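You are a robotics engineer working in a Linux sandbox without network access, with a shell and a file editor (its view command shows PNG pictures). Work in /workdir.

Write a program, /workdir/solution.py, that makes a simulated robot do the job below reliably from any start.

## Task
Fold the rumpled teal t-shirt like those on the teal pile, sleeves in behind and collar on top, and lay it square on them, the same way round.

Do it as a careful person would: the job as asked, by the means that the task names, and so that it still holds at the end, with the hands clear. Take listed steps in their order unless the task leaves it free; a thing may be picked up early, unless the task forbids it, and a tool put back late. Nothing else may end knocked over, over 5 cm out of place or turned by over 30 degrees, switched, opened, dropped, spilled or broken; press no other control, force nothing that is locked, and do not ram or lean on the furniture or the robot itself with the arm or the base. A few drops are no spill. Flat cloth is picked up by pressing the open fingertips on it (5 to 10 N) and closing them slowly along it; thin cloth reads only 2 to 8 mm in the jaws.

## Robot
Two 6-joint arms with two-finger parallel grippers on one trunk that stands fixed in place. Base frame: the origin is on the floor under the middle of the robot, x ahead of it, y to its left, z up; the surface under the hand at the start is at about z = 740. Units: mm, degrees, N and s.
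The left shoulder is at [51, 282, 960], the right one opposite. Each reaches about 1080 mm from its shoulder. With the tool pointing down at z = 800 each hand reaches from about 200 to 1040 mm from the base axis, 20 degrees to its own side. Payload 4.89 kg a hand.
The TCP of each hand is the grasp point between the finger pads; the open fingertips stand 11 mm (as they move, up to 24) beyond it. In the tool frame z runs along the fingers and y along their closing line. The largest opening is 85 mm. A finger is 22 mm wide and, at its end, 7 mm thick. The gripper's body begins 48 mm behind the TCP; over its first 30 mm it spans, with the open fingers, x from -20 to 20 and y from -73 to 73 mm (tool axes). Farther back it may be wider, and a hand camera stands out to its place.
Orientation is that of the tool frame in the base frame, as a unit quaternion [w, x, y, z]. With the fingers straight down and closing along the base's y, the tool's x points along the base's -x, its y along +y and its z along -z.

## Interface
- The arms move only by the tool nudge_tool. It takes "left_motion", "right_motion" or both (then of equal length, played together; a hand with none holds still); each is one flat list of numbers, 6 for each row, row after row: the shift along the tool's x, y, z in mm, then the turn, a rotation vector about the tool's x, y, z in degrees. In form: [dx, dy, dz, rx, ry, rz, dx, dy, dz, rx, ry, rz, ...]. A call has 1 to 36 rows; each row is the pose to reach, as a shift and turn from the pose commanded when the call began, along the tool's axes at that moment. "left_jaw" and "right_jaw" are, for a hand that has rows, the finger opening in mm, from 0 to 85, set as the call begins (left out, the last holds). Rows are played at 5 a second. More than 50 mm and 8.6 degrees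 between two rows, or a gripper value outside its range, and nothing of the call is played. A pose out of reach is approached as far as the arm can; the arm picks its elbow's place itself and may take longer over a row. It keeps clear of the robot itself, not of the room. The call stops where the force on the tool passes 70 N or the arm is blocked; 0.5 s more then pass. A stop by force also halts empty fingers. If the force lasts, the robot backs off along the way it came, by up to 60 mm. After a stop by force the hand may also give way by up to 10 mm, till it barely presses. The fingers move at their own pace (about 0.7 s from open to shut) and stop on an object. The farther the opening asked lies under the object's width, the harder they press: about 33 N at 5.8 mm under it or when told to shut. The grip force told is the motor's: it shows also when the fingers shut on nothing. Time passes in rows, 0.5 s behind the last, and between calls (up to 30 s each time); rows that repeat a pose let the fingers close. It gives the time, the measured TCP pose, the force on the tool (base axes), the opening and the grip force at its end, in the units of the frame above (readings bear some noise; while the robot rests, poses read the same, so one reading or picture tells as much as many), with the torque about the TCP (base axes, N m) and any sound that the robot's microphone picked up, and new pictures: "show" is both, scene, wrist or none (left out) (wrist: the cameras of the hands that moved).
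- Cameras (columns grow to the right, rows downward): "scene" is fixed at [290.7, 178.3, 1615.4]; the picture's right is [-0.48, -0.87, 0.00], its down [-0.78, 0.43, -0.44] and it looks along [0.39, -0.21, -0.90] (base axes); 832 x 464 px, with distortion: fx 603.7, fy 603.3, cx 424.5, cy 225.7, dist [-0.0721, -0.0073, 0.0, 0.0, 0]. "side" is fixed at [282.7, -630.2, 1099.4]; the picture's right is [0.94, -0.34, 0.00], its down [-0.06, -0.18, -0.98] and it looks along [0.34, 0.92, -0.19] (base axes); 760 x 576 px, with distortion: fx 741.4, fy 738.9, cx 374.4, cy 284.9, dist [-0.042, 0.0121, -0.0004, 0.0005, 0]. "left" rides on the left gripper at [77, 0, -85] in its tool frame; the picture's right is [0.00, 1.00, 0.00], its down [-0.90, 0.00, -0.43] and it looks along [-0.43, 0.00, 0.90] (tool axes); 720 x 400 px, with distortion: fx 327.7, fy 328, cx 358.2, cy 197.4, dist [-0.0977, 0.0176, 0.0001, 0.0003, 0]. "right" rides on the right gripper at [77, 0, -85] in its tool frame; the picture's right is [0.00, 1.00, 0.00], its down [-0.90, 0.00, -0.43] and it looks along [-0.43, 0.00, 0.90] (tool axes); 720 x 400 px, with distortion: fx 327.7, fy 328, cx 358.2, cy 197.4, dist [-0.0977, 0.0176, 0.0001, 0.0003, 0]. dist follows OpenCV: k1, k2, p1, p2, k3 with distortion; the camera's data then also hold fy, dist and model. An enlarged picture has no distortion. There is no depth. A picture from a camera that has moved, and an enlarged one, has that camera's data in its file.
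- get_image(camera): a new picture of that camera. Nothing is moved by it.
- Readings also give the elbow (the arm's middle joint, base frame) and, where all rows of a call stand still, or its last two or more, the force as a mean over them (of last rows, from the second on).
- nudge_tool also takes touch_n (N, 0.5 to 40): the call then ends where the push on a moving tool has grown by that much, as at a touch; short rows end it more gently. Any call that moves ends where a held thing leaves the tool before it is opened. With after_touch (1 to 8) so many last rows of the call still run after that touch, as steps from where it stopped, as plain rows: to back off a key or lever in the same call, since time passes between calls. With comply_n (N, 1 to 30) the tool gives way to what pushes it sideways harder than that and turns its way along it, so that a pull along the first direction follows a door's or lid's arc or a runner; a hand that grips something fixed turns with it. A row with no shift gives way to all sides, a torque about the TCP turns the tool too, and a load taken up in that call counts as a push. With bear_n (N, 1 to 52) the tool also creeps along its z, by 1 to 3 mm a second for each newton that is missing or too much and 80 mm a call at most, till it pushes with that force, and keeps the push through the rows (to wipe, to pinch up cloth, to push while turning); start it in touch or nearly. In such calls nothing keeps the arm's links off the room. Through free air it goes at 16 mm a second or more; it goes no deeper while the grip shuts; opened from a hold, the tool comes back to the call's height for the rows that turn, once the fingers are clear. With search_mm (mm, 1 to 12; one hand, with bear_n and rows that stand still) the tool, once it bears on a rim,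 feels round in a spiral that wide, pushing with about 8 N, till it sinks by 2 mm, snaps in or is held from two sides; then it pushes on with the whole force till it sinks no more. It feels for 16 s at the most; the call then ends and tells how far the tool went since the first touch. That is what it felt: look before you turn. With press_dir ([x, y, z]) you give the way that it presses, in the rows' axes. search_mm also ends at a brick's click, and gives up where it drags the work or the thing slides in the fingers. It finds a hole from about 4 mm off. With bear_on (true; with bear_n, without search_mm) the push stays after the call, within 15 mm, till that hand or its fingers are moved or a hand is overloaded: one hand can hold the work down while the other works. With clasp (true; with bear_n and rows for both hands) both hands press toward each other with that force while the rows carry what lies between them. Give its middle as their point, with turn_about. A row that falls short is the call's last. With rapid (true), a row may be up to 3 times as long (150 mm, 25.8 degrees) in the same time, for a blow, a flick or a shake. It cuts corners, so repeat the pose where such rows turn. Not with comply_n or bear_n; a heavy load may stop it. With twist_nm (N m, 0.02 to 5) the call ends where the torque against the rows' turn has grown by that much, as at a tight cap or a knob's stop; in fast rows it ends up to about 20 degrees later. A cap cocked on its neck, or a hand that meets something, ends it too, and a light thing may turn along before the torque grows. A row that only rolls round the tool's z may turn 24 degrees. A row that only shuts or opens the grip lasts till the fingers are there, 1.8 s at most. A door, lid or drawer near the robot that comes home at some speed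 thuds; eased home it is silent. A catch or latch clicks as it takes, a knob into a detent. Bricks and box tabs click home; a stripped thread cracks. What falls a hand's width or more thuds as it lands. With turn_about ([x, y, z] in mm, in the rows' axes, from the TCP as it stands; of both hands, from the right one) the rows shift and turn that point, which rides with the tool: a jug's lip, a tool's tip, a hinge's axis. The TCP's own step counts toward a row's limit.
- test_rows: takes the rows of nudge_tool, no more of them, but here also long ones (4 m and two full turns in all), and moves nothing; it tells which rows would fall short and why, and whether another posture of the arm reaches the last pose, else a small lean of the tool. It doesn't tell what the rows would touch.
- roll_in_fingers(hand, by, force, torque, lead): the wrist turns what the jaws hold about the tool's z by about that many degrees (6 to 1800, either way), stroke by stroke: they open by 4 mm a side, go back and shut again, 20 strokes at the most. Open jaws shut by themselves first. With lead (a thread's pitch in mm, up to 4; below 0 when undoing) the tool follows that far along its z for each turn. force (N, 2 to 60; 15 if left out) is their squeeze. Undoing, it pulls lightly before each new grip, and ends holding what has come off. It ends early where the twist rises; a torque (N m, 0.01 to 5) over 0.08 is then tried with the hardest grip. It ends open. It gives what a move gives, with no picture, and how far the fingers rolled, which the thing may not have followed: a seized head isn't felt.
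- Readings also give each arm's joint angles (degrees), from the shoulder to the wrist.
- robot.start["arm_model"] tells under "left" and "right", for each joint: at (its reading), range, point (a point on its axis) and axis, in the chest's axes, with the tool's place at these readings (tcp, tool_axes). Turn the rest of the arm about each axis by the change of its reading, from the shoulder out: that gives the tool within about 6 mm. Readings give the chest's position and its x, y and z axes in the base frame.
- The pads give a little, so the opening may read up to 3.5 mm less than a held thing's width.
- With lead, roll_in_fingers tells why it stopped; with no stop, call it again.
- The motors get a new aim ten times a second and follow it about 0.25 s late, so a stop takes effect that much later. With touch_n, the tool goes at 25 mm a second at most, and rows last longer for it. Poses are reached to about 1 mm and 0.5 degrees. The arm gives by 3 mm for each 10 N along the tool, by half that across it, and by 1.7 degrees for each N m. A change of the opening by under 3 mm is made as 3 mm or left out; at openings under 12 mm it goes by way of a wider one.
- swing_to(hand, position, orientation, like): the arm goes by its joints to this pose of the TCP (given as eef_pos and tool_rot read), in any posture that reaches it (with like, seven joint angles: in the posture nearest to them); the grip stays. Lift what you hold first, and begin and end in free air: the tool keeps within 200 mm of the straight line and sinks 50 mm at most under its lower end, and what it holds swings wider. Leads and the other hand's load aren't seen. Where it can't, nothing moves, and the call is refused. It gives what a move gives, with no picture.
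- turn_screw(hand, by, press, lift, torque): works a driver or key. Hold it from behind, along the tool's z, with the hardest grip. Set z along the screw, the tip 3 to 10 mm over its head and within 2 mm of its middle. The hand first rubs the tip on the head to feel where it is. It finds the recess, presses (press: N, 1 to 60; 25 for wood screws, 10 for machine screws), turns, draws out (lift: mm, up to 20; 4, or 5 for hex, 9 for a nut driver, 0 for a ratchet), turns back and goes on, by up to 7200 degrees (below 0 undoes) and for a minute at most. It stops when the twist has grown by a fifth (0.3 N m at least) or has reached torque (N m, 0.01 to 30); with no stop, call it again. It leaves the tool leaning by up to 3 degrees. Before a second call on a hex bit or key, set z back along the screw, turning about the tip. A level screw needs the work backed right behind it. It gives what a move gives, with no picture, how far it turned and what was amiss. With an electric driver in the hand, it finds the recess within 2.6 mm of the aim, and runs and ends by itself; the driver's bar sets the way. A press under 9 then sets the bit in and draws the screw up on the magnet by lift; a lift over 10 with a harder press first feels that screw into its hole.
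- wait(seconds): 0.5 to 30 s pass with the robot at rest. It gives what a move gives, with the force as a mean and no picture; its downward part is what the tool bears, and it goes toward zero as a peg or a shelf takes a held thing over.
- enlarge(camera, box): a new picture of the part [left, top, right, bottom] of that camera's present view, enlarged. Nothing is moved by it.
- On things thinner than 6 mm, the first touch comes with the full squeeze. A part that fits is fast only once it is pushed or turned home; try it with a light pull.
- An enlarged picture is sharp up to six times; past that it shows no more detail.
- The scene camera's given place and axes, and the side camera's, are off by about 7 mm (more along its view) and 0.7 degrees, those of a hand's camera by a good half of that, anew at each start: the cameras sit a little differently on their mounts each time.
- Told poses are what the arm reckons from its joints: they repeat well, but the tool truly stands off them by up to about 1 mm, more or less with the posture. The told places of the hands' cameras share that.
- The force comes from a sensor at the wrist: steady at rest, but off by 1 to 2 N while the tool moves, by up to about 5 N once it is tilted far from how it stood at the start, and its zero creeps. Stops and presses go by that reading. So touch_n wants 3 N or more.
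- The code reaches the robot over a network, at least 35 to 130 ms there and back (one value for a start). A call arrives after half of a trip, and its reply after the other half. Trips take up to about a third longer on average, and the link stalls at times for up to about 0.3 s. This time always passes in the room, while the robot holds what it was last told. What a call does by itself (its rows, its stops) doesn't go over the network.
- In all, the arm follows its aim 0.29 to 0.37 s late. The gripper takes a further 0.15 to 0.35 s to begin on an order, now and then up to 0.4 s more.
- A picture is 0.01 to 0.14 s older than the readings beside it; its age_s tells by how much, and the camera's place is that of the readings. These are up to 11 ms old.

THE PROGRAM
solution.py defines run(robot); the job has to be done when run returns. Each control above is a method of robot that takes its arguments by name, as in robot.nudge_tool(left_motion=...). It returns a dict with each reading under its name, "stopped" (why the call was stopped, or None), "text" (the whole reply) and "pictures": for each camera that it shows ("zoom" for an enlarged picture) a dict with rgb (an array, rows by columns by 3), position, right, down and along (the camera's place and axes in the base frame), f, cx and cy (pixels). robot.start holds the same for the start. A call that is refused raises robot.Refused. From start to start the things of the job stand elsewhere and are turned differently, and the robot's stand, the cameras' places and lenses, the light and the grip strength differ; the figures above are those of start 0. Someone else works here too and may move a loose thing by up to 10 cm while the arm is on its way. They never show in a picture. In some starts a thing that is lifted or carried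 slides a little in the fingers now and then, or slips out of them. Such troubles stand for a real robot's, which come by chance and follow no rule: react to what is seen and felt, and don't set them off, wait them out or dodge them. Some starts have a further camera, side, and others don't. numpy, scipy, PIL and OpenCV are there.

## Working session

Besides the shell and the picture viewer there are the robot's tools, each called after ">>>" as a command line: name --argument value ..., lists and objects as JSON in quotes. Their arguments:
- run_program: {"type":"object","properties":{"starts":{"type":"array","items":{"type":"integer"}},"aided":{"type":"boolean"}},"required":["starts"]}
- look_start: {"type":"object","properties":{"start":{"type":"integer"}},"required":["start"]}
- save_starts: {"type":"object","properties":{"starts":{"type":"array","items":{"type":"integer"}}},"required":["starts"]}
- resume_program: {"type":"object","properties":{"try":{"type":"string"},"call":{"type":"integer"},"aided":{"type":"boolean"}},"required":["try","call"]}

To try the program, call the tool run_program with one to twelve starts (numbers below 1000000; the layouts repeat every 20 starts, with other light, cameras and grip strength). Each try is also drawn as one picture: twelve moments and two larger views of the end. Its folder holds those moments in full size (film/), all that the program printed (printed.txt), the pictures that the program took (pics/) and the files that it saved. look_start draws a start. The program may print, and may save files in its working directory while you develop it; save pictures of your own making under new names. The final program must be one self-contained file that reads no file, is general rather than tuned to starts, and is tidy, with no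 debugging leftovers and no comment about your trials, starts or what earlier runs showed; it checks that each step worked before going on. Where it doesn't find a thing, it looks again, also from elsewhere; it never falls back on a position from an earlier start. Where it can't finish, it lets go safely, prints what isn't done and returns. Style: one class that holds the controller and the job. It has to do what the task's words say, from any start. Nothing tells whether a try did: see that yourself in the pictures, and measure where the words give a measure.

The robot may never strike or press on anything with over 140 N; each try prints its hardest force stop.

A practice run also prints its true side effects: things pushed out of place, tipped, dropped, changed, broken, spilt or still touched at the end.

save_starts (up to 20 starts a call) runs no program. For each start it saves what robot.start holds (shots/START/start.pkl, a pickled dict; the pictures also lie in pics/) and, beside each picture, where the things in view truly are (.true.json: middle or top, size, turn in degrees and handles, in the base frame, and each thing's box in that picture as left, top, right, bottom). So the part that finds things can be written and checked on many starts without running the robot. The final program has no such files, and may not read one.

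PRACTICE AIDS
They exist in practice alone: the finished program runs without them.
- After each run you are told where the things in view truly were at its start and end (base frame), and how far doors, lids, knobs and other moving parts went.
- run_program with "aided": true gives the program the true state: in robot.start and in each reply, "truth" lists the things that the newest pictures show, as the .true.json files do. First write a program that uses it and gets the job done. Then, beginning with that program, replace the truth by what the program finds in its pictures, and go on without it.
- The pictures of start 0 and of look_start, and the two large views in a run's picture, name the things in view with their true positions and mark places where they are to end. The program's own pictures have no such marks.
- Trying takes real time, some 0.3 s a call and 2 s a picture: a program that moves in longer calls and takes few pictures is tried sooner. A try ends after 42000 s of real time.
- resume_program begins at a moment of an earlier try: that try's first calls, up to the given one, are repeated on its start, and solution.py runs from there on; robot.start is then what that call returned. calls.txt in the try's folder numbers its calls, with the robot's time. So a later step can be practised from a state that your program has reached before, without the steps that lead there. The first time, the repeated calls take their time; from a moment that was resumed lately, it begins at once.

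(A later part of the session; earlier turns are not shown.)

```bash
cd /workdir; sed -n 1,420p dev/core.py
```

```text
"""Folds a rumpled t-shirt like those on a pile and lays it on them.

The hands go from corner to corner of the shirt, stretching it and laying it out, until
its shoulders lie flat. It is folded in half by the shoulders, lifted along one side fold
and laid on the pile so that both sides turn in behind.

Places on the table are complex numbers, x + iy in the base frame, and headings are
unit complex numbers. Heights count from the table top. A hand's stop is a tuple
(place, height, facing, lean): its camera looks along facing, its jaws close across
that, and its fingers lean from the plumb line toward lean by abs(lean) degrees.
"""
import cv2
import numpy as np
from scipy import ndimage
from scipy.spatial.transform import Rotation

HANDS = ('left', 'right')
SIDE = {'left': 1, 'right': -1}
OTHER = {'left': 'right', 'right': 'left'}

# The arms.
ROW_TIME = 0.2
TOOL_LENGTH, WRIST_OFFSET, WRIST_LINK = 242, 134, 100
STRETCH_LIMIT = 792
ROLL_LIMIT = 160
FINGERS_DOWN = Rotation.from_euler('y', 180, degrees=True)
PINCH_FORCE = 8
GIVE = 0.3                      # mm for each newton along the tool

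# The pictures.
PIXEL = 2                       # mm, in views from above
CAMERA = (77, 0, -85)           # in the tool frame
FINGER_ROW = 234                # the fingers fill a hand's picture below this row
VIEW_MIDDLE = 13                # degrees from the tool's axis to the middle of the rest

# The shirt; its shoulder line is given as (across, along) from the print's lettering.
SHOULDER_LINE = ((0, 226), (78, 242), (120, 228), (160, 211), (200, 186))
SHOULDER_GRIP = (120, 196)      # least and greatest distance from the middle line
COLLAR = (205, 262)             # least and greatest distance from the lettering
GRIP_TO_COLLAR, GRIP_TO_HEM = 53, 616
HEM_HOLD = 630                  # from the collar to where a pinch still takes in the hem
HEM_SPAN = 515                  # grips that lie nearer together may be those of the hem
OPENING = 40

# The ways on which one hand trails the shirt, as (distance along the heading, height),
# the second for a shirt that hangs short, and about where its other end then lies.
TRAIL, LOW_TRAIL, TAIL = ((-620, 830), (0, 480)), ((-560, 560), (0, 170)), -470
# The ways on which two hands lay it out, from where its lower end comes to lie.
LAY = ((-70, 560), (250, 280), (360, 150))
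LONG_LAY = ((-70, 720), (320, 330), (400, 150))

WORK_DEPTH = 410                # the work stays this near the pile's middle, along its heading
PINCH_ROOM = 70                 # free table round a hand that reaches down
SIDE_REACH = 1070               # from a shoulder, for a hand that leans across the pile
EASY_SHORTFALL = 20             # a pile that is farther out of reach is drawn nearer
LAST_ATTEMPT, LAST_STEP = 400, 620      # s


def unit(vector):
    return np.exp(1j * np.angle(vector))


def turn(degrees):
    return np.exp(1j * np.radians(degrees))


def tool_axes(yaw, lean):
    """The orientation of a hand that is turned by yaw degrees and then leant."""
    return (Rotation.from_rotvec(np.stack([lean.imag, -lean.real, 0 * yaw], -1), degrees=True)
            * Rotation.from_rotvec(np.stack([0 * yaw, 0 * yaw, yaw], -1), degrees=True) * FINGERS_DOWN)


def toward(direction, wanted):
    """A direction or its opposite, whichever lies nearer to the one wanted."""
    return direction if (wanted / direction).real >= 0 else -direction


def rectangle(back, front, half_width):
    """Points round a rectangle that lies along the real axis."""
    return np.array([along + 1j * across for along in np.linspace(back, front, 4)
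                     for across in np.linspace(-half_width, half_width, 4)])


def grid(origin, heading, half_length, half_width):
    """The places of a view's pixels; its rows follow each other along the heading."""
    along = np.arange(-half_length, half_length + 1, PIXEL)
    across = np.arange(-half_width, half_width + 1, PIXEL)
    return origin + heading * (along[:, None] + 1j * across)


def disc(diameter):
    size = 2 * int(diameter / PIXEL / 2) + 1
    return cv2.getStructuringElement(cv2.MORPH_ELLIPSE, (size, size))


def morph(mask, operation, diameter):
    return cv2.morphologyEx(mask.astype(np.uint8), operation, disc(diameter)) > 0


def patches(mask, least_area):
    """The connected parts of a mask, the largest first."""
    labels, _ = ndimage.label(mask)
    areas = np.bincount(labels.ravel())[1:] * PIXEL ** 2
    return [labels == index + 1 for index in np.argsort(-areas) if areas[index] >= least_area]


class ShirtFolder:
    """The controller of both arms, and the job."""

    def __init__(self, robot):
        self.robot = robot
        self.reading = robot.start
        self.shoulder = {hand: complex(*robot.start['arm_model'][hand]['point'][0][:2]) for hand in HANDS}
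        self.shoulder_z = robot.start['chest position'][2]
        self.table = 740.0
        self.floor_plan = grid(700, 1, 600, 1100)
        self.clearance = None
        self.work_side = None
        self.work_middle = 0j
        self.eye = None
        self.eye_error = 0
        self.pile = None
        self.pile_home = None
        self.pile_heading = None
        self.pile_length = None
        self.pile_width = None
        self.pile_top = 40.0
        self.pile_print = None
        self.stamp = None
        self.shirt = None
        self.collar = None
        self.grips = []
        self.crosswise = False
        self.setbacks = 0

    @property
    def away(self):
        """The direction across the pile, away from the free table."""
        return -1j * self.work_side * self.pile_heading

    # ------------------------------------------------------------------ arms

    def stop_of(self, hand):
        """The stop at which a hand stands."""
        x, y, z = self.reading[hand + '_eef_pos']
        axes = self.axes_of(hand)
        fingers = axes.apply([0, 0, 1])
        lean = np.degrees(np.arccos(np.clip(-fingers[2], -1, 1))) * unit(complex(*fingers[:2]))
        upright = Rotation.from_rotvec([-lean.imag, lean.real, 0], degrees=True) * axes
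        return complex(x, y), z - self.table, complex(*upright.apply([-1, 0, 0])[:2]), lean

    def axes_of(self, hand):
        return Rotation.from_quat(np.roll(self.reading[hand + '_tool_rot'], -1))

    def stretch(self, hand, place, height, lean):
        """How far from its shoulder the forearm has to end."""
        tilt = np.radians(abs(lean))
        level, down = np.sin(tilt) * unit(lean), np.cos(tilt)
        wrist = place - TOOL_LENGTH * level - self.shoulder[hand]
        rise = self.table + height + TOOL_LENGTH * down - self.shoulder_z
        out = np.sqrt(np.maximum(abs(wrist) ** 2 - WRIST_OFFSET ** 2, 1))
        ahead = (level / unit(wrist / (out - 1j * SIDE[hand] * WRIST_OFFSET))).real
        link = WRIST_LINK / np.hypot(ahead, down)
        return np.hypot(out - link * down, rise - link * ahead)

    def outward(self, hand, place):
        return unit(place - self.shoulder[hand])

    def trace(self, hand, stops, at):
        """Positions and orientations along stops; the hand leans outward where it must."""
        keys = []
        for place, height, facing, lean in stops:
            outward = self.outward(hand, place)
            roll = np.clip(np.angle(facing / outward, deg=True), -ROLL_LIMIT, ROLL_LIMIT)
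            keys.append((place, height, np.angle(outward, deg=True) + roll, lean))
        place, height, yaw, lean = (np.interp(at, np.arange(len(keys)), column) for column in zip(*keys))
        leans = lean[:, None] + np.arange(100) * self.outward(hand, place)[:, None]
        stretch = self.stretch(hand, place[:, None], height[:, None], leans)
        lean = leans[np.arange(len(at)), np.maximum(stretch, STRETCH_LIMIT).argmin(1)]
        return np.c_[place.real, place.imag, self.table + height], tool_axes(yaw, lean)

    def send(self, rows, jaws=None, **options):
        """Plays rows. A lost grip or a blocked arm is a RuntimeError."""
        for hand, motion in rows.items():
            options[hand + '_motion'] = np.round(motion, 2).ravel().tolist()
        for hand, opening in (jaws or {}).items():
            options[hand + '_jaw'] = opening
        try:
            self.reading = self.robot.nudge_tool(**options)
        except self.robot.Refused as refusal:
            raise RuntimeError(refusal) from refusal
        if self.reading['stopped'] and 'touch_n' not in options:
            raise RuntimeError(self.reading['stopped'])
        return {hand: dict(picture, rgb=picture['rgb'][:FINGER_ROW])
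                for hand, picture in (self.reading.get('pictures') or {}).items()}

    def move(self, *stages, speed=550, ramp=0.0, rest=0, **options):
        """Takes the hands through stages, each a dict of stops, and returns any pictures."""
        stops = {hand: [self.stop_of(hand)] for hand in HANDS if any(hand in stage for stage in stages)}
        for stage in stages:
            for hand, way in stops.items():
                way.append(stage.get(hand, way[-1]))
        fine = np.linspace(0, len(stages), 16 * len(stages) + 1)
        seconds = np.full(len(fine) - 1, 1e-4)
        for hand, way in stops.items():
            positions, axes = self.trace(hand, way, fine)
            turned = np.degrees((axes[:-1].inv() * axes[1:]).magnitude())
            seconds = np.max([seconds, np.linalg.norm(np.diff(positions, axis=0), axis=1) / speed, turned / 90], 0)
        clock = np.r_[0, np.cumsum(seconds)]
        pace = np.ones(int(np.ceil(clock[-1] / ROW_TIME)))
        pace = np.convolve(pace, np.ones(1 + round(ramp / ROW_TIME)))
        at = np.interp(np.cumsum(np.r_[pace, np.zeros(rest)]) / pace.sum() * clock[-1], clock, fine)
        for first in range(0, len(at), 36):
            rows = {}
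            for hand, way in stops.items():
                positions, axes = self.trace(hand, way, at[first:first + 36])
                undo = self.axes_of(hand).inv()
                rows[hand] = np.c_[undo.apply(positions - self.reading[hand + '_eef_pos']),
                                   (undo * axes).as_rotvec(degrees=True)]
            pictures = self.send(rows, rapid=True, **options)
        for hand, way in stops.items():
            place, height = self.stop_of(hand)[:2]
            if np.hypot(abs(place - way[-1][0]), height - way[-1][1]) > 35:
                raise RuntimeError(f'the {hand} hand fell short')
        return pictures

    def shift(self, shifts, stay=0, **options):
        """Shifts hands by (across the table, up) from where they were told to be."""
        rows = {}
        for hand, (level, up) in shifts.items():
            row = np.r_[self.axes_of(hand).inv().apply([level.real, level.imag, up]), 0, 0, 0]
            rows[hand] = [row] * (1 + stay)
        return self.send(rows, **options)

    def push(self, hand):
        return self.reading[hand + '_contact_force'][2]

    def parking(self, hand):
        aside = max(360, SIDE[hand] * self.work_middle.imag + 400)
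        return complex(390, SIDE[hand] * aside), 420, 1, 0

    def nearer_hand(self, place):
        return min(HANDS, key=lambda hand: abs(place - self.shoulder[hand]))

    def feel_height(self, place, guess):
        """The height of a surface, by a light touch of the shut fingers."""
        hand = self.nearer_hand(place)
        facing = self.outward(hand, place)
        self.move({hand: (place, 200, facing, 0), OTHER[hand]: self.parking(OTHER[hand])},
                  {hand: (place, guess + 65, facing, 0)}, jaws={hand: 0})
        down = self.axes_of(hand).inv().apply([0, 0, -4])
        self.send({hand: [np.r_[down * step, 0, 0, 0] for step in range(1, 20)]}, touch_n=4)
        if not self.reading['stopped']:
            raise RuntimeError('no surface was felt where one was seen')
        _, height, _, lean = self.stop_of(hand)
        self.move({hand: (place, 200, facing, 0)})
        return height - self.tip_depth(0, lean)

    @staticmethod
    def tip_depth(opening, lean):
        """How far the fingertips end below the grasp point."""
        tilt = np.radians(abs(lean))
        return np.interp(opening, (20, 40, 60, 85), (24, 22.6, 18.8, 11)) * np.cos(tilt) + 11 * np.sin(tilt)

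    def pinch_stop(self, hand, place, facing, opening, level):
        """The stop with both fingertips on a level, which leans only about their line."""
        outward = self.outward(hand, place)
        for facing in (facing, unit(toward(facing, outward) + outward), outward):
            leans = np.arange(0, 36, 2) * toward(facing, outward)
            fits = self.stretch(hand, place, level + 25, leans) < STRETCH_LIMIT - 4
            if fits.any():
                lean = leans[fits.argmax()]
                return place, level + self.tip_depth(opening, lean), facing, lean
        raise RuntimeError('the shirt lies out of reach')

    def pinch(self, grips, opening=OPENING, level=0):
        """Presses open fingertips on the cloth at each (place, facing) and shuts them."""
        stops = {hand: self.pinch_stop(hand, *grip, opening, level) for hand, grip in grips.items()}
        self.move({hand: (place, height + 70, facing, lean) for hand, (place, height, facing, lean) in stops.items()},
                  jaws=dict.fromkeys(stops, opening))
        unloaded = {hand: self.push(hand) for hand in stops}
        self.move(stops, speed=200, ramp=0.2)
        for _ in range(3):
            missing = {hand: PINCH_FORCE - (self.push(hand) - unloaded[hand]) for hand in stops}
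            shifts = {hand: (0, -GIVE * lack) for hand, lack in missing.items() if not -8 < lack < 3.5}
            if not shifts:
                break
            self.shift(shifts)
        shifts = dict.fromkeys(stops, (0, 0))
        if len(stops) == 2:
            # Jaws that shut along the line between the hands would stretch the cloth.
            for hand, (place, _, facing, _) in stops.items():
                inward = unit(stops[OTHER[hand]][0] - place)
                if abs((inward / facing).imag) > 0.7:
                    shifts[hand] = (inward * opening * 0.3, 0)
        self.shift(shifts, stay=int(any(level for level, _ in shifts.values())), jaws=dict.fromkeys(stops, 0))
        self.grips = [hand for hand in self.grips if hand not in stops] + list(stops)

    def holders(self):
        """The hands that hold cloth, the older grip first."""
        return [hand for hand in self.grips if self.reading[hand + '_grip_width'] > 0.3]

    def check_grip(self, *hands):
        for hand in hands:
            if hand not in self.holders():
                raise RuntimeError(f'the {hand} hand holds no cloth')

    def release(self, *hands, opening=45):
        """Opens the jaws and draws the fingers back along their own length."""
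        self.grips = [hand for hand in self.grips if hand not in hands]
        self.send({hand: [[0] * 6, [0, 0, -25, 0, 0, 0], [0, 0, -70, 0, 0, 0]] for hand in hands},
                  jaws=dict.fromkeys(hands, opening))

    def hoist(self, goal, via=0.5):
        """Stages that lift two hands to their goal, turning the line between them."""
        start = {hand: self.stop_of(hand) for hand in HANDS}
        middles, spans, angles = [], [], []
        for stops in (start, goal):
            line = stops['left'][0] - stops['right'][0]
            middles.append(stops['right'][0] + line / 2)
            spans.append(np.hypot(abs(line), stops['left'][1] - stops['right'][1]))
            angles.append(np.angle(line / 1j, deg=True))
        stages = []
        for part in np.linspace(0, 1, 9)[1:]:
            risen = min(1, part / via * (2 - part / via)) if part < via else 1
            moved = part ** 2 * (3 - 2 * part)
            middle, span, angle = (pair[0] + (pair[1] - pair[0]) * moved for pair in (middles, spans, angles))
            heights = {hand: start[hand][1] + (goal[hand][1] - start[hand][1]) * risen for hand in HANDS}
            half = np.sqrt(span ** 2 - (heights['left'] - heights['right']) ** 2) / 2
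            stage = {}
            for hand in HANDS:
                rolls = [np.angle(stops[hand][2] / self.outward(hand, stops[hand][0]), deg=True) for stops in (start, goal)]
                place = middle + SIDE[hand] * half * 1j * turn(angle)
                facing = self.outward(hand, place) * turn(rolls[0] + (rolls[1] - rolls[0]) * moved)
                stage[hand] = (place, heights[hand], facing, start[hand][3] + (goal[hand][3] - start[hand][3]) * moved)
            stages.append(stage)
        return stages

    def held_span(self):
        return np.linalg.norm(np.subtract(self.reading['left_eef_pos'], self.reading['right_eef_pos']))

    def tension(self):
        """How hard the cloth draws the hands together."""
        line = np.subtract(self.reading['left_eef_pos'], self.reading['right_eef_pos']) / self.held_span()
        return np.subtract(self.reading['right_contact_force'], self.reading['left_contact_force']) @ line / 2

    def distance(self, hand, place, height):
        return np.hypot(abs(place - self.shoulder[hand]), self.table + height - self.shoulder_z)

    def overreach(self, hand, place, height):
        """By how much a place is too far for a hand, or too near the robot."""
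        radius = abs(place - self.shoulder[hand])
        far = self.distance(hand, place, height) - 1010 if height else radius - 890
        return np.max([far, 330 - np.minimum(radius, place.real), self.overshoot(place)], 0)

    def overshoot(self, place):
        """By how much a hand at a place would be too far back on the table."""
        return np.maximum(((place - self.pile) / self.pile_heading).real + 40 - WORK_DEPTH, 0)

    # ---------------------------------------------------------------- seeing

    def vantage(self, hand, target, height, facing=None):
        """The stop from which a hand's camera, at that height, sees a target most steeply."""
        outward = self.outward(hand, target)
        facing = outward if facing is None else facing
        for lean in np.arange(0, 43, 3) * outward:
            axes = tool_axes(np.angle(facing, deg=True), lean)
            sight = axes.apply([-np.tan(np.radians(VIEW_MIDDLE)), 0, 1])
            x, y, above = sight * height / sight[2] - axes.apply(CAMERA)
            stop = target + complex(x, y), above, facing, lean
            if self.stretch(hand, stop[0], above, lean) < STRETCH_LIMIT:
                break
        return stop

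    def look(self, target, facing=None, height=620):
        """A picture from above, by the hand nearest the pile, with both hands empty."""
        stop = self.vantage(self.eye, target, height, facing)
        self.move({self.eye: stop, OTHER[self.eye]: self.parking(OTHER[self.eye])}, rest=2)
        picture = self.robot.get_image(camera=self.eye)['pictures'][self.eye]
        error = self.eye_error * stop[2]
        position = np.subtract(picture['position'], [error.real, error.imag, 0])
        return [dict(picture, position=position, rgb=picture['rgb'][:FINGER_ROW])]

    def top_view(self, pictures, places, height):
        """The colours at places of a level plane, from the steepest picture; black if unseen."""
        view = np.zeros(places.shape + (3,), np.float32)
        steepest = np.zeros(places.shape, np.float32)
        for picture in pictures:
            rays = (np.dstack([places.real, places.imag, np.full(places.shape, self.table + height)])
                    - picture['position']).astype(np.float32)
            depth = np.maximum(rays @ np.float32(picture['along']), 1)
            x, y = rays @ np.float32(picture['right']) / depth, rays @ np.float32(picture['down']) / depth
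            square = np.minimum(x * x + y * y, 3)
            lens = 1 + picture['dist'][0] * square + picture['dist'][1] * square ** 2
            column = picture['f'] * x * lens + picture['cx']
            row = picture['fy'] * y * lens + picture['cy']
            steepness = -rays[..., 2] / np.linalg.norm(rays, axis=2)
            rows, columns, _ = picture['rgb'].shape
            better = (column > 1) & (column < columns - 2) & (row > 1) & (row < rows - 2) & (steepness > steepest)
            colours = cv2.GaussianBlur(picture['rgb'], (0, 0), 0.7)
            view[better] = cv2.remap(colours, np.float32(column), np.float32(row), cv2.INTER_LINEAR)[better]
            steepest[better] = steepness[better]
        return view

    @staticmethod
    def cloth_and_ink(view):
        """Where a view shows teal cloth, and how strongly that is printed on."""
        red, green, blue = np.moveaxis(view + 4, 2, 0)
        teal = morph((green > 1.3 * red) & (blue > 1.2 * red) & (blue < 1.13 * green), cv2.MORPH_OPEN, 4)
        if not teal.any():
            return teal, np.zeros(teal.shape, np.float32)
        cloth = morph(teal, cv2.MORPH_CLOSE, 16)
        holes = ndimage.binary_fill_holes(cloth) & ~cloth
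        cloth |= holes & ~morph(morph(holes, cv2.MORPH_OPEN, 28), cv2.MORPH_DILATE, 12)
        ink = (red - np.median(red[teal] / green[teal]) * green) / np.median(green[teal])
        return cloth, np.float32(np.clip((ink - 0.15) / 0.4, 0, 1) * morph(cloth, cv2.MORPH_ERODE, 12))

    def off_pile(self, places):
        """How far places lie outside the pile."""
        local = (places - self.pile) / self.pile_heading
```

```bash
cd /workdir; sed -n 420,760p dev/core.py
```

```text
        local = (places - self.pile) / self.pile_heading
        return np.maximum(abs(local.real) - self.pile_length / 2, abs(local.imag) - self.pile_width / 2)

    def see_shirt(self, pictures, places):
        """The masks of the loose shirt, of its print, and of places where it could lie unseen."""
        view = self.top_view(pictures, places, 4)
        cloth, ink = self.cloth_and_ink(view)
        hidden = (self.off_pile(places) < 15) | ~view.any(2)
        found = patches(morph(cloth & ~hidden, cv2.MORPH_OPEN, 8), 1500)
        shirt = found[0] if found else np.zeros_like(cloth)
        return shirt, ink * shirt, hidden

    @staticmethod
    def box(points):
        """Middle, direction, length and width of the least rectangle round points."""
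        middle, sides, angle = cv2.minAreaRect(np.float32(np.c_[points.real, points.imag]))
        return complex(*middle), turn(angle if sides[0] > sides[1] else angle + 90), max(sides), min(sides)

    def measure_pile(self, near):
        """Notes the pile's place, size and heading, and the print on it."""
        for _ in range(2):
            pictures = self.look(near, self.pile_heading)
            places = grid(near, 1, 330, 330)
            cloth, ink = self.cloth_and_ink(self.top_view(pictures, places, self.pile_top - 10))
            found = patches(morph(cloth, cv2.MORPH_OPEN, 8), 40000)
            if not found:
                raise RuntimeError('the pile is not where it was seen')
            cloth = min(found, key=lambda patch: abs(places[patch].mean() - near))
            middle, heading, length, width = self.box(places[cloth])
            settled, near = abs(middle - near) < 20, middle
            if settled:
                break
        # The print's lines of text lie square to the heading, and its logo toward the collar.
        printed = (ink > 0.3) & cloth
        marks, weights = places[printed] - middle, ink[printed]

        def profile(direction):
            counts = np.histogram((marks / direction).real, np.arange(-200, 201), weights=weights)[0]
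            return ndimage.gaussian_filter1d(counts, 1.5)

        heading = max(heading * turn(np.arange(-6, 6.1, 0.25)), key=lambda direction: (profile(direction) ** 2).sum())
        text = ndimage.gaussian_filter1d(profile(heading), 8).argmax() - 200
        if sum(np.percentile((marks / heading).real, (2, 98))) < 2 * text:
            heading, text = -heading, -text
        local = marks / heading
        across = np.percentile(local.imag[abs(local.real - text) < 15], (1, 99)).mean()
        places = grid(middle + heading * complex(text, across), heading, 140, 140)
        stamp = self.cloth_and_ink(self.top_view(pictures, places, self.pile_top))[1]
        self.stamp = stamp * (abs(grid(-40, 1, 140, 140)) < 125)
        self.pile, self.pile_heading, self.pile_print = middle, heading, complex(text, across)
        self.pile_length, self.pile_width = length, width

    def see_pile(self, facing, spread=30):
        """Where the pile lies going by the print on top, its heading, and how well that matches."""
        places = grid(self.pile + self.pile_heading * self.pile_print, self.pile_heading, 200, 200)
        ink = self.cloth_and_ink(self.top_view(self.look(self.pile, facing), places, self.pile_top))[1]
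        lettering, heading, score = self.match_print(places, ink, spread)
        return lettering - heading * self.pile_print, heading, score

    def find_pile_again(self):
        """Follows the pile if it has been moved."""
        for facing in (self.pile_heading, self.away):
            middle, heading, score = self.see_pile(facing)
            if score > 0.6:
                self.pile, self.pile_heading = middle, heading
                return
        raise RuntimeError('the top of the pile is not seen')

    def match_print(self, places, ink, spread=30):
        """Place and heading of the print's lettering in a view, and how well it matches."""
        ink = cv2.GaussianBlur(ink, (0, 0), 1.3)
        stamp = cv2.GaussianBlur(np.float32(self.stamp), (0, 0), 1.3)
        half = len(stamp) // 2
        padded = np.pad(ink, half)

        def match(angle):
            turned = cv2.warpAffine(stamp, cv2.getRotationMatrix2D((half, half), angle, 1), stamp.shape)
            overlap = cv2.matchTemplate(padded, turned, cv2.TM_CCORR)
            row, column = np.unravel_index(overlap.argmax(), overlap.shape)
            seen = padded[row:row + len(stamp), column:column + len(stamp)]
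            return overlap.max() / (np.linalg.norm(turned) * np.linalg.norm(seen) + 1e-6), angle, places[row, column]

        angle = max(map(match, np.arange(-spread, spread + 1, 3.0)))[1]
        score, angle, place = max(map(match, angle + np.arange(-2, 2.1, 0.5)))
        return place, unit(places[1, 0] - places[0, 0]) * turn(angle), score

    def outline(self, pictures, places):
        """The shirt's points, and how blunt it is at each: the share of cloth round the point."""
        cloth, ink, hidden = self.see_shirt(pictures, places)
        around = np.float32(disc(80))
        share = cv2.filter2D(np.float32(cloth | morph(hidden, cv2.MORPH_DILATE, 8)), -1, around / around.sum())
        printed = cv2.filter2D(ink, -1, around) * PIXEL ** 2 > 60
        return places[cloth], (share + 0.2 * printed)[cloth]

    def find_corner(self, picture, near):
        """The sharpest corner of the shirt's outline near a place, and the way into the cloth."""
        points, bluntness = self.outline([picture], grid(near, 1, 160, 160))
        cost = bluntness + 0.05 * (abs(points - near) / 60) ** 4
        if cost.min(initial=1) > 0.7:
            raise RuntimeError('no corner shows')
        tip = points[cost.argmin()]
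        return tip, unit(points[abs(points - tip) < 55].mean() - tip)

    def view_end(self, hand, near, direction, facing):
        """The shirt's points in a view round a place, and its corner that lies farthest in a
        direction; with no shirt in view, the view's opposite rim stands for that corner."""
        pictures = self.move({hand: self.vantage(hand, near, 580, facing)}, rest=1, show='wrist', jaws={hand: OPENING})
        points, bluntness = self.outline([pictures[hand]], grid(near, direction, 400, 440))
        cost = bluntness - ((points - near) / direction).real / 300
        return points, points[cost.argmin()] if len(points) else near - 250 * direction

    def see_end(self, hand, near, direction):
        """Like view_end, from views that follow the shirt's end till it lies well inside."""
        for _ in range(3):
            points, tip = self.view_end(hand, near, direction, -direction)
            beyond = ((tip - near) / direction).real
            if -150 < beyond < 160:
                return points, tip
            near += beyond * direction
        raise RuntimeError('the end of the shirt is not seen')

    @staticmethod
    def find_hem(points, mark, direction):
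        """Each hand's corner, if points end beyond a mark in a broad, straight edge."""
        corners = [points[(points / (direction * turn(angle))).real.argmax()] for angle in (45, -45)]
        edge = corners[1] - corners[0]
        bulge = ((points - corners[0]) / unit(edge)).imag.max()
        if 330 < abs(edge) < 560 and bulge < 40 and all(((corner - mark) / direction).real > 0 for corner in corners):
            return dict(zip(HANDS, sorted(corners, key=lambda corner: -corner.imag)))
        return None

    def measure_shirt(self, near, heading, facing):
        """The shirt's points, and the frame of its lettering if the print lies flat on top."""
        places = grid(near, heading, 300, 400)
        cloth, ink, _ = self.see_shirt(self.look(near, toward(facing, self.outward(self.eye, near))), places)
        if not cloth.any():
            raise RuntimeError('the shirt is not where it was laid')
        *frame, score = self.match_print(places, ink)
        return places[cloth], frame if score > 0.6 else None

    def lies_face_down(self, chest):
        """Whether the fixed camera shows plain cloth where the print should lie."""
        picture = self.robot.get_image(camera='scene')['pictures']['scene']
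        cloth, ink = self.cloth_and_ink(self.top_view([picture], grid(chest, 1, 160, 160), 4))
        return cloth.mean() > 0.5 and ink.sum() * PIXEL ** 2 < 1000

    # ------------------------------------------------------------- the table

    def scan(self):
        """Pictures of the table, and the masks of the shirt and of the pile in the floor plan."""
        start = {hand: self.stop_of(hand)[0] for hand in HANDS}
        places = self.floor_plan
        pictures = []
        for aside in (0, 35):
            facings = {hand: turn(aside * SIDE[hand]) for hand in HANDS}
            for ahead, lean in ((300, 0), (500, 20), (560, 38)):
                stage = {hand: (complex(min(ahead, place.real), place.imag), 600, facings[hand], lean * facings[hand])
                         for hand, place in start.items()}
                pictures += self.move(stage, rest=2, show='wrist').values()
            cloth = self.cloth_and_ink(self.top_view(pictures, places, 10))[0]
            found = patches(morph(cloth, cv2.MORPH_OPEN, 30), 20000)[:2]
            if len(found) == 2:
                return pictures, *sorted(found, key=lambda patch: patch.sum() / np.prod(self.box(places[patch])[2:]))
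        raise RuntimeError('the shirt and the pile were not both found')

    def survey(self):
        """Finds the pile, the shirt and the free part of the table."""
        places = self.floor_plan
        pictures, heap, pile = self.scan()
        shirt = places[heap].mean()
        self.eye = self.nearer_hand(places[pile].mean())
        self.measure_pile(places[pile].mean())
        self.map_table(pictures, heap)
        if max(self.overreach(hand, self.work_middle, 0) for hand in HANDS) > 150:
            raise RuntimeError('the free table is not within reach of both hands')
        bare = (self.clearance > 60) & ~morph(heap, cv2.MORPH_DILATE, 200)
        self.table += self.feel_height(places[bare][abs(places[bare] - shirt).argmin()], 0)
        self.pile_top = self.feel_height(self.pile - 100 * self.pile_heading, self.pile_top + 20)
        self.adjust_eye()
        self.shirt = shirt

    def adjust_eye(self):
        """Finds how far the camera's pictures lie off, from two views of the pile's print."""
        self.measure_pile(self.pile)
        middle, heading, score = self.see_pile(self.away, spread=3)
        if score > 0.7:
            shift = middle - self.pile + (heading - self.pile_heading) * self.pile_print
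            error = shift / (self.away - self.pile_heading)
            self.eye_error += error
            self.pile -= error * self.pile_heading

    def map_table(self, pictures, heap):
        """Notes how far each place lies inside the bare table beside the pile."""
        places = self.floor_plan
        contours = []
        for picture in pictures:
            colour = np.log(cv2.GaussianBlur(np.float32(picture['rgb']), (0, 0), 1.2) + 20)
            contours.append(dict(picture, rgb=1 - cv2.morphologyEx(colour, cv2.MORPH_GRADIENT, np.ones((3, 3)))))
        bare = self.top_view(contours, places, 0).min(2) > 0.93
        brightness = self.top_view(pictures, places, 0).mean(2)
        bare &= brightness > 0.45 * np.median(brightness[bare & morph(heap, cv2.MORPH_DILATE, 200)])
        local = (places - self.pile) / self.pile_heading
        self.work_side = 1 if local[heap].mean().imag > 0 else -1
        beside = (local.real < WORK_DEPTH) & (local.imag * self.work_side > self.pile_width / 2)
        free = morph((bare | morph(heap, cv2.MORPH_DILATE, 70)) & beside, cv2.MORPH_OPEN, 150)
        free = ndimage.binary_fill_holes(max(patches(free, 0), key=lambda patch: (patch & heap).sum()))
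        self.clearance = PIXEL * (ndimage.distance_transform_edt(free) - ndimage.distance_transform_edt(~free))
        self.work_middle = places[self.clearance > 0.9 * self.clearance.max()].mean()

    def room(self, places):
        """How far places lie inside the free table."""
        cells = (places - self.floor_plan[0, 0]) / PIXEL
        return ndimage.map_coordinates(self.clearance, [cells.real, cells.imag], order=0, cval=-200)

    def plan(self, cloth, reaches, angles, slide=0):
        """Origin and heading, at one of the angles to the pile's, at which points of cloth lie
        on free table, clear of the pile and its slide, and the hands reach their (hand, point,
        height); height 0 stands for a pinch."""
        origins = self.floor_plan[::8, ::8][self.clearance[::8, ::8] > -40]
        best = (np.inf,)
        for angle in angles:
            heading = self.pile_heading * turn(angle)
            places = origins[:, None] + heading * cloth
            room = self.room(places)
            cost = (np.maximum(30 - room, 0) ** 2).mean(1) * 4 - np.minimum(room.min(1), 100)
            cost += 3 * np.maximum(15 - self.off_pile(places + slide * self.away).min(1), 0) ** 2
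            cost += 3 * abs(angle - np.mean(angles)) + 0.3 * abs(origins)
            for hand, point, height in reaches:
                cost += self.overreach(hand, origins + heading * point, height) ** 2
                if not height:
                    cost += np.maximum(PINCH_ROOM - self.room(origins + heading * point), 0) ** 2
            best = min(best, (cost.min(), angle, cost.argmin()))
        return origins[best[2]], self.pile_heading * turn(best[1])

    def abreast(self, origin, heading, way, span, sense=1):
        """Stages that take two hands along a way, side by side and within their reach; with
        a sense of -1 the left hand is on the right of the way."""
        facing = heading * sense
        stages = []
        for along, height, *lean in way:
            places = {hand: origin + heading * along + 0.5j * SIDE[hand] * facing * span for hand in HANDS}
            back = max(map(self.overshoot, places.values())) * self.pile_heading
            farther = max(HANDS, key=lambda hand: abs(places[hand] - back - self.shoulder[hand]))
            excess = self.distance(farther, places[farther] - back, height) - 1055
            back += 1.15 * max(excess, 0) * self.outward(farther, places[farther])
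            stages.append({hand: (place - back, height, facing, sum(lean) * heading) for hand, place in places.items()})
        return stages

    # ------------------------------------------------------------- spreading

    def take_corners(self, tips, first_inset=18):
        """Has each hand look closely at its corner and pinch it, till the grips hold."""
        for inset in (first_inset, first_inset + 8, 35):
            pictures = self.move({hand: self.vantage(hand, tip, 340) for hand, tip in tips.items()},
                                 rest=1, show='wrist', jaws=dict.fromkeys(tips, OPENING))
            grips = {}
            for hand in tips:
                tips[hand], inward = self.find_corner(pictures[hand], tips[hand])
                outward = self.outward(hand, tips[hand])
                far = self.overreach(hand, tips[hand], 0) > 30
                grips[hand] = (tips[hand] + inset * inward, outward if far else toward(inward, outward - 1j * SIDE[hand]))
            self.pinch(grips)
            tips = {hand: tip for hand, tip in tips.items() if hand not in self.holders()}
            if not tips:
                return
            self.release(*tips)
        raise RuntimeError('a corner was not gripped')

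    def take_heap(self):
        """With empty hands, takes the corner that sticks out most from the shirt."""
        places = grid(self.work_middle, 1, 560, 600)
        for near in (self.shirt, self.work_middle + 180 * self.pile_heading, self.work_middle - 180 * self.pile_heading):
            points, bluntness = self.outline(self.look(near), places)
            if len(points) and abs(points.mean() - near) > 60:
                points, bluntness = self.outline(self.look(points.mean()), places)
            if len(points):
                break
        else:
            return self.take_from_pile()
        self.shirt = points.mean()
        reached = {hand: abs(points - self.shoulder[hand]) < 1000 for hand in HANDS}
        awkward = ~(reached['left'] | reached['right']) | (self.room(points) < -15)
        best = (bluntness + 0.2 * awkward).argmin()
        hands = [hand for hand in (self.eye, OTHER[self.eye]) if reached[hand][best]] or [self.nearer_hand(points[best])]
        hand = hands[self.setbacks % len(hands)]
        self.move({OTHER[hand]: self.parking(OTHER[hand])})
        return self.take_corners({hand: points[best]}, 11)

    def take_from_pile(self):
        """Takes hold of the shirt that lies on the pile, by a shoulder."""
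        place = self.pile + self.pile_heading * (self.pile_length / 2 - 45) - 85 * self.away
        self.move({self.eye: (place, 200, self.pile_heading, 0), OTHER[self.eye]: self.parking(OTHER[self.eye])})
        self.pinch({self.eye: (place, self.pile_heading)}, level=self.pile_top + 6)
        self.check_grip(self.eye)

    def take_second(self, hand, tip):
        """Takes a corner with the free hand; the other gives it room, or lets go."""
        anchor = OTHER[hand]
        place, height, facing, _ = self.stop_of(anchor)
        aside = max(120 - SIDE[anchor] * (place - tip).imag, 0)
        place += 1j * SIDE[anchor] * aside
        if aside > 130 or abs(place - tip) < 250:
            self.release(anchor)
            self.move({anchor: self.parking(anchor)})
        elif aside:
            self.move({anchor: (place, height + aside, facing, 0)})
        self.take_corners({hand: tip})

    def take_tail(self):
        """With one hand holding, trails the shirt over the table and takes its other end."""
        hand, = self.holders()
        free = OTHER[hand]
        reaches = [(hand, *stop) for stop in TRAIL] + [(free, TAIL, 0)]
        origin, heading = self.plan(rectangle(TAIL - 70, -10, 90), reaches, SIDE[hand] * np.arange(5, 86, 10))
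        self.shirt = origin + heading * TAIL / 2
        near = origin + heading * TAIL
        for trail in (TRAIL, LOW_TRAIL):
            place, height, facing, _ = self.stop_of(hand)
            way = [{hand: (origin + heading * along, height, 1, 0)} for along, height in trail]
            self.move({hand: (place, max(height, 300), facing, 0), free: self.parking(free)}, way[0], ramp=0.4, rest=2)
            self.check_grip(hand)
            self.move(way[1], speed=380, ramp=0.2)
            tip = self.view_end(free, near, -heading, toward(1j * heading, self.outward(free, near)))[1]
            if abs(tip - origin) > 260:
                break
        self.take_second(free, tip)
        self.crosswise = True

    def pull_taut(self, stage_at, step):
        """Lifts the shirt with both hands and draws them apart; returns the taut span."""
        span = self.held_span() - 25
        self.move(*self.hoist(stage_at(span)), speed=450, ramp=0.4, rest=1)
        slack = self.tension()
        while span < 780:
            self.check_grip(*HANDS)
            span += step
            self.move(stage_at(span), speed=130)
            if self.tension() - slack > 3:
                return span - min((self.tension() - slack - 3) * 4, step)
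        return span
```

```bash
cd /workdir; sed -n 760,1060p dev/core.py
```

```text
    def lay(self, origin, heading, way, span):
        """Takes both hands along a way; at its end they come nearer together."""
        self.move(*self.abreast(origin, heading, way[:-1], span), *self.abreast(origin, heading, way[-1:], min(span, 440)),
                  speed=350, ramp=0.2)

    def lay_out(self):
        """With both hands holding, lays the shirt out and takes the corners at its lower end.
        Where that end is the shoulders, returns the shirt's points and its lettering's frame."""
        older, newer = self.holders()
        crosswise, self.crosswise = self.crosswise, False
        reaches = [(hand, along + 220j * SIDE[hand], height) for hand in HANDS for along, height in (LONG_LAY[-1], (60, 0))]
        origin, heading = self.plan(rectangle(-60, 420, 265), reaches, np.arange(-30, 31, 10))
        self.shirt = origin + 200 * heading
        start = max(LONG_LAY[0][0], (330 - origin.real) / heading.real)
        span = self.pull_taut(lambda span: self.abreast(origin, heading, [(start, LONG_LAY[0][1])], span)[0], 50)
        by_hem = span < HEM_SPAN and not crosswise
        way = [(max(along, start), height) for along, height in (LONG_LAY if by_hem else LAY)]
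        self.lay(origin, heading, way, span)
        if by_hem:
            return self.study_end(*self.turn_face_up(origin, heading, way, span))
        dropped = self.stop_of(older)[0]
        self.release(older)
        points, tip = self.see_end(older, origin + max(70, start + 120) * heading, -heading)
        hem = None if crosswise else self.find_hem(points, origin + 210 * heading, -heading)
        local = (tip - origin) / heading
        if local.real > 230:
            return None
        if hem or local.imag * SIDE[newer] > 60:
            self.release(newer)
            return self.take_corners(hem or {newer: tip, older: dropped})
        return self.take_second(older, tip)

    def turn_face_up(self, origin, heading, way, span):
        """Lays the shirt the other way if its back is on top, and lets go; returns where its
        end lies and in which direction."""
        end, direction = origin + heading * way[0][0], -heading
        if self.lies_face_down(end + 210 * heading):
            way = [(way[0][0] + way[-1][0] - along, height) for along, height in way]
            self.move(*self.abreast(origin, heading, way[:1], span), speed=400, ramp=0.6, rest=3)
            self.check_grip(*HANDS)
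            end, direction = np.mean([self.stop_of(hand)[0] for hand in HANDS]), heading
            self.lay(origin, heading, way, span)
        self.release(*HANDS)
        return end, direction

    def study_end(self, end, direction):
        """The shirt's points and its lettering's frame if the shoulders lie at the laid end;
        else takes the corners that lie there."""
        points, frame = self.measure_shirt(end - 150 * direction, direction, direction)
        if frame:
            return points, *frame
        tip = points[(points / direction).real.argmax()]
        return self.take_corners(self.find_hem(points, end - 370 * direction, direction) or {self.nearer_hand(tip): tip})

    def spread(self):
        """Works on the shirt until its shoulders lie flat; returns its points and its lettering's frame."""
        for _ in range(16):
            if self.reading['t'] > LAST_STEP:
                break
            try:
                shirt = (self.take_heap, self.take_tail, self.lay_out)[len(self.holders())]()
                if shirt:
                    return shirt
            except RuntimeError as trouble:
                self.note(trouble)
                self.shirt = self.work_middle
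                empty = [hand for hand in HANDS if hand not in self.holders()]
                if empty:
                    self.release(*empty)
        raise RuntimeError('the shirt did not open out')

    # -------------------------------------------------------------- the pile

    def side_way(self):
        """The way that lays the side folds, as (distance away from the pile's middle, height,
        lean of the hand on the pile's side, lean and lag of the hand that reaches across).
        That hand lags, since the cloth hangs out ahead of its leaning fingers."""
        half = self.pile_width / 2
        return np.array(((-120, 515, -35, 45, 50), (-45, 455, -20, 45, 55), (half - 68, 370, 10, 45, 60),
                         (half - 28, 325, 20, 45, 60), (half - 28, 240, 20, 45, 55), (10, 135, 30, 40, 28),
                         (19 - half, 42, 35, 35, 0))) + (0, self.pile_top, 0, 0, 0)

    def side_grips(self, length):
        """Where the hands hold the line of a side fold, in the frame of the half-folded shirt.
        The grip toward the collar has to take in the hem, which lies underneath."""
        across = 1j * self.work_side * (self.pile_width / 2 - 3)
        return {self.eye: min(HEM_HOLD - 1.5 * length, length / 2 - 45) + across, OTHER[self.eye]: 28 - length / 2 + across}

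    def side_stages(self, grips, facings, short):
        """The stages of the side folds; all but the last stay short by some distance."""
        way = self.side_way()
        way[:-1, 0] -= short
        near, far = self.eye, OTHER[self.eye]
        span = abs(grips[near] - grips[far])
        stages = []
        for across, height, near_lean, far_lean, lag in way:
            place = self.pile + self.pile_heading * (grips[near].real + 4) + self.away * across
            behind = self.pile_heading * np.sqrt(span ** 2 - lag ** 2) + self.away * lag
            stages.append({near: (place, height, facings[near], near_lean * self.away),
                           far: (place - behind, height, facings[far], far_lean * self.away + 14 * self.pile_heading)})
        return stages

    def shortfall(self, grips):
        """By how much the hands stay short of the way that lays the side folds."""
        for short in range(0, 400, 5):
            stages = self.side_stages(grips, dict.fromkeys(HANDS, 1), short)[:-1]
            if all(self.distance(hand, *stage[hand][:2]) < SIDE_REACH for stage in stages for hand in HANDS):
                return short
        raise RuntimeError('the pile is out of reach')

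    def slide_needed(self):
        short = self.shortfall(self.side_grips(self.pile_length))
        return short if short > EASY_SHORTFALL else 0

    def slide_pile(self, distance):
        """Pushes the pile by the open fingers, away from the free table or, below 0, toward it."""
        hand = self.eye
        facing = np.sign(distance) * self.away
        lean, contact = (15 * self.away, 14) if distance > 0 else (40 * self.away, 24)
        touching = self.pile - 6 * self.pile_heading - facing * (self.pile_width / 2 + contact)
        low = 8 + self.tip_depth(85, lean)

        def stop(ahead, height):
            return {hand: (touching + ahead * facing, height, facing, lean)}

        self.move({**stop(45, 260), OTHER[hand]: self.parking(OTHER[hand])}, stop(45, self.pile_top + 70), jaws={hand: 85})
        self.move(stop(-26, self.pile_top + 45), stop(-26, low), speed=100, touch_n=12)
        self.move(stop(abs(distance), low), speed=90, ramp=0.2)
        self.pile += distance * self.away
        # Fingers that the pile has pried apart end the first move early, as they spring back.
        self.try_to(self.move, stop(abs(distance) - 25, low + 10), stop(abs(distance) - 25, 200))
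        self.move(stop(abs(distance) - 25, 260))

    def bring_pile_near(self):
        """Draws the pile toward the free table, if both hands cannot reach over it."""
        for _ in range(3):
            self.find_pile_again()
            slide = self.slide_needed()
            if not slide:
                return
            self.pile_home = self.pile_home or self.pile
            self.slide_pile(-slide)
        raise RuntimeError('the pile does not come within reach')

    def put_pile_back(self):
        """Pushes the pile back to where it stood."""
        if self.pile_home is None:
            return
        for _ in range(3):
            astray = ((self.pile_home - self.pile) / self.away).real
            if abs(astray) < 20:
                self.pile_home = None
                return
            self.slide_pile(astray)
            middle, _, score = self.see_pile(self.pile_heading)
            if score > 0.6:
                self.pile += ((middle - self.pile) / self.away).real * self.away
        raise RuntimeError('the pile is not back in its place')

    # --------------------------------------------------------------- folding

    @staticmethod
    def shoulder_grip(points, side):
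        """A place far out on a shoulder, in the lettering's frame, at which it lies flat."""
        across = np.arange(*SHOULDER_GRIP, 4)
        edge = np.array([points.real[abs(points.imag - side * line) < 3].max(initial=0) for line in across])
        misfit = abs(edge - np.interp(across, *np.transpose(SHOULDER_LINE)))
        best = np.where(misfit > 60, np.inf, misfit - 0.4 * across).argmin()
        if misfit[best] > 60:
            raise RuntimeError('a shoulder does not lie flat')
        return complex(edge[best] - 19, side * across[best])

    @staticmethod
    def half_fold_way(length):
        """The way that lays the hem and then the chest over it, as (along, height, lean)."""
        fold, chest = -length / 2, length - GRIP_TO_COLLAR
        end, hem = fold + chest, fold + GRIP_TO_HEM - chest - 20
        return ((hem + 40, GRIP_TO_HEM + 45), (hem - 90, GRIP_TO_HEM - 40), (fold - 35, chest + 25),
                (fold - 10, chest - 15, 10), (end - 40, 105, 25), (end - 8, 65, 25), (end, 34, 20))

    def fold_in_half(self, points, lettering, heading):
        """Lifts the shirt by its shoulders and lays the chest over the hem; returns its frame."""
        sense = 1 if heading.real > 0 else -1
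        grips = {hand: self.shoulder_grip((points - lettering) / heading, sense * SIDE[hand]) for hand in HANDS}
        self.pinch({hand: (lettering + heading * grip, sense * heading) for hand, grip in grips.items()})
        self.check_grip(*HANDS)
        length = self.pile_length
        way, side_grips = self.half_fold_way(length), self.side_grips(length)
        reaches = [(hand, along + 190j * sense * SIDE[hand], height) for hand in HANDS for along, height, *_ in way[1:]]
        reaches += [(hand, grip, 0) for hand, grip in side_grips.items()]
        angles = np.arange(35, 76, 10) if sense > 0 else np.arange(95, 146, 10)
        cloth = np.r_[rectangle(-length / 2, length / 2 - 50, 225), rectangle(0, length / 2, 90)]
        origin, heading = self.plan(cloth, reaches, -self.work_side * angles, self.slide_needed())
        self.shirt = origin
        middle = origin + 0.5j * heading * sum(grip.imag for grip in grips.values())
        span = self.pull_taut(lambda span: self.abreast(middle, heading, way[:1], span, sense)[0], 30) - 15
        self.move(*self.abreast(middle, heading, way, span, sense), speed=250, ramp=0.4)
        self.release(*HANDS)
        return origin, heading

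    def fold_to_length(self, points, lettering, heading):
        """Folds the shirt in half till it is as long as the pile; returns middle, heading and length."""
        for _ in range(3):
            near, heading = self.fold_in_half(points, lettering, heading)
            self.bring_pile_near()
            points, frame = self.measure_shirt(near, heading, 1j * heading)
            if not frame:
                raise RuntimeError('the print does not lie flat')
            lettering, heading = frame
            local = (points - lettering) / heading
            fold = np.median([local.real[abs(local.imag - across) < 3].min(initial=0) for across in range(-120, 121, 20)])
            tips = [local.real[abs(local.imag - across) < 40].max(initial=0) for across in (-70, 70)]
            self.collar = np.clip(tips, *COLLAR).mean()
            if -17 < self.collar - fold - self.pile_length < 28:
                return lettering + heading * (fold + self.collar) / 2, heading, self.collar - fold
        raise RuntimeError('the half fold has the wrong length')

    def fold_onto_pile(self, middle, heading, length):
        """Lifts the half-folded shirt along one side fold and lays it on the pile, sides under."""
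        grips = self.side_grips(length)
        self.pinch({hand: (middle + heading * grip, heading) for hand, grip in grips.items()}, opening=80)
        self.check_grip(*HANDS)
        facings = {hand: self.stop_of(hand)[2] / heading * self.pile_heading for hand in HANDS}
        stages = self.side_stages(grips, facings, self.shortfall(grips))
        self.move(*self.hoist(stages[0]), speed=400, ramp=0.6, rest=2)
        self.check_grip(*HANDS)
        self.move(*stages[1:], speed=250, ramp=0.4)
        self.check_grip(*HANDS)
        self.release(*HANDS, opening=35)

    def inspect(self):
        """What is amiss with the shirt that was laid on the pile."""
        places = grid(self.pile, self.pile_heading, 300, 220)
        cloth, ink = self.cloth_and_ink(self.top_view(self.look(self.pile, -self.away), places, self.pile_top + 22))
        lettering, heading, score = self.match_print(places, ink)
        offset = (lettering - self.pile) / self.pile_heading + self.collar - self.pile_length / 2
        faults = {'its print is creased or hidden': score < 0.8,
                  'it lies off the middle': max(abs(offset.real), abs(offset.imag)) > 25,
                  'it lies askew': abs(np.angle(heading / self.pile_heading, deg=True)) > 9,
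                  'it sticks out': self.off_pile(places[morph(cloth, cv2.MORPH_OPEN, 12)]).max(initial=0) > 25}
        return [fault for fault, found in faults.items() if found]

    # --------------------------------------------------------------- the job

    def note(self, trouble):
        self.setbacks += 1
        print('Setback:', trouble)

    def let_go(self):
        """Lays whatever the hands hold on the free table and opens them."""
        holding = self.holders()
        for hand in HANDS:
            if hand not in holding:
                self.release(hand)
                self.move({hand: self.parking(hand)})
        if holding:
            self.shirt = self.work_middle + (self.pile - (self.pile_home or self.pile)) / 2
            span = min(self.held_span(), 220) if len(holding) == 2 else 0
            stages = self.abreast(self.shirt, 1, ((60, 720), (60, 450), (-100, 130)), span)
            self.move(*({hand: stage[hand] for hand in holding} for stage in stages), speed=400, ramp=0.2)
            self.release(*holding)

    def try_to(self, step, *arguments):
        """Does a step whose failure must not hold up the next."""
        try:
            step(*arguments)
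        except RuntimeError as trouble:
            self.note(trouble)

    def attempt(self, from_pile):
        """One go at the whole fold; returns what is amiss with the shirt on the pile."""
        if self.shirt is None:
            self.survey()
        if from_pile:
            self.take_from_pile()
        self.fold_onto_pile(*self.fold_to_length(*self.spread()))
        return self.inspect()

    def do_job(self):
        on_pile = False
        for _ in range(5):
            try:
                faults, on_pile = self.attempt(on_pile), True
            except RuntimeError as trouble:
                faults, on_pile = [str(trouble)], False
                self.try_to(self.let_go)
            if self.holders():
                self.try_to(self.release, *HANDS)
            self.try_to(self.put_pile_back)
            if not faults or self.reading['t'] > LAST_ATTEMPT:
                break
            self.note('; '.join(faults))
        self.try_to(self.move, {hand: self.parking(hand) for hand in HANDS})
        if self.pile_home:
            faults.append('the pile is not back in its place')
        print('Not done: ' + '; '.join(faults) if faults else 'The shirt lies folded on the pile.')


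def run(robot):
    ShirtFolder(robot).do_job()
```

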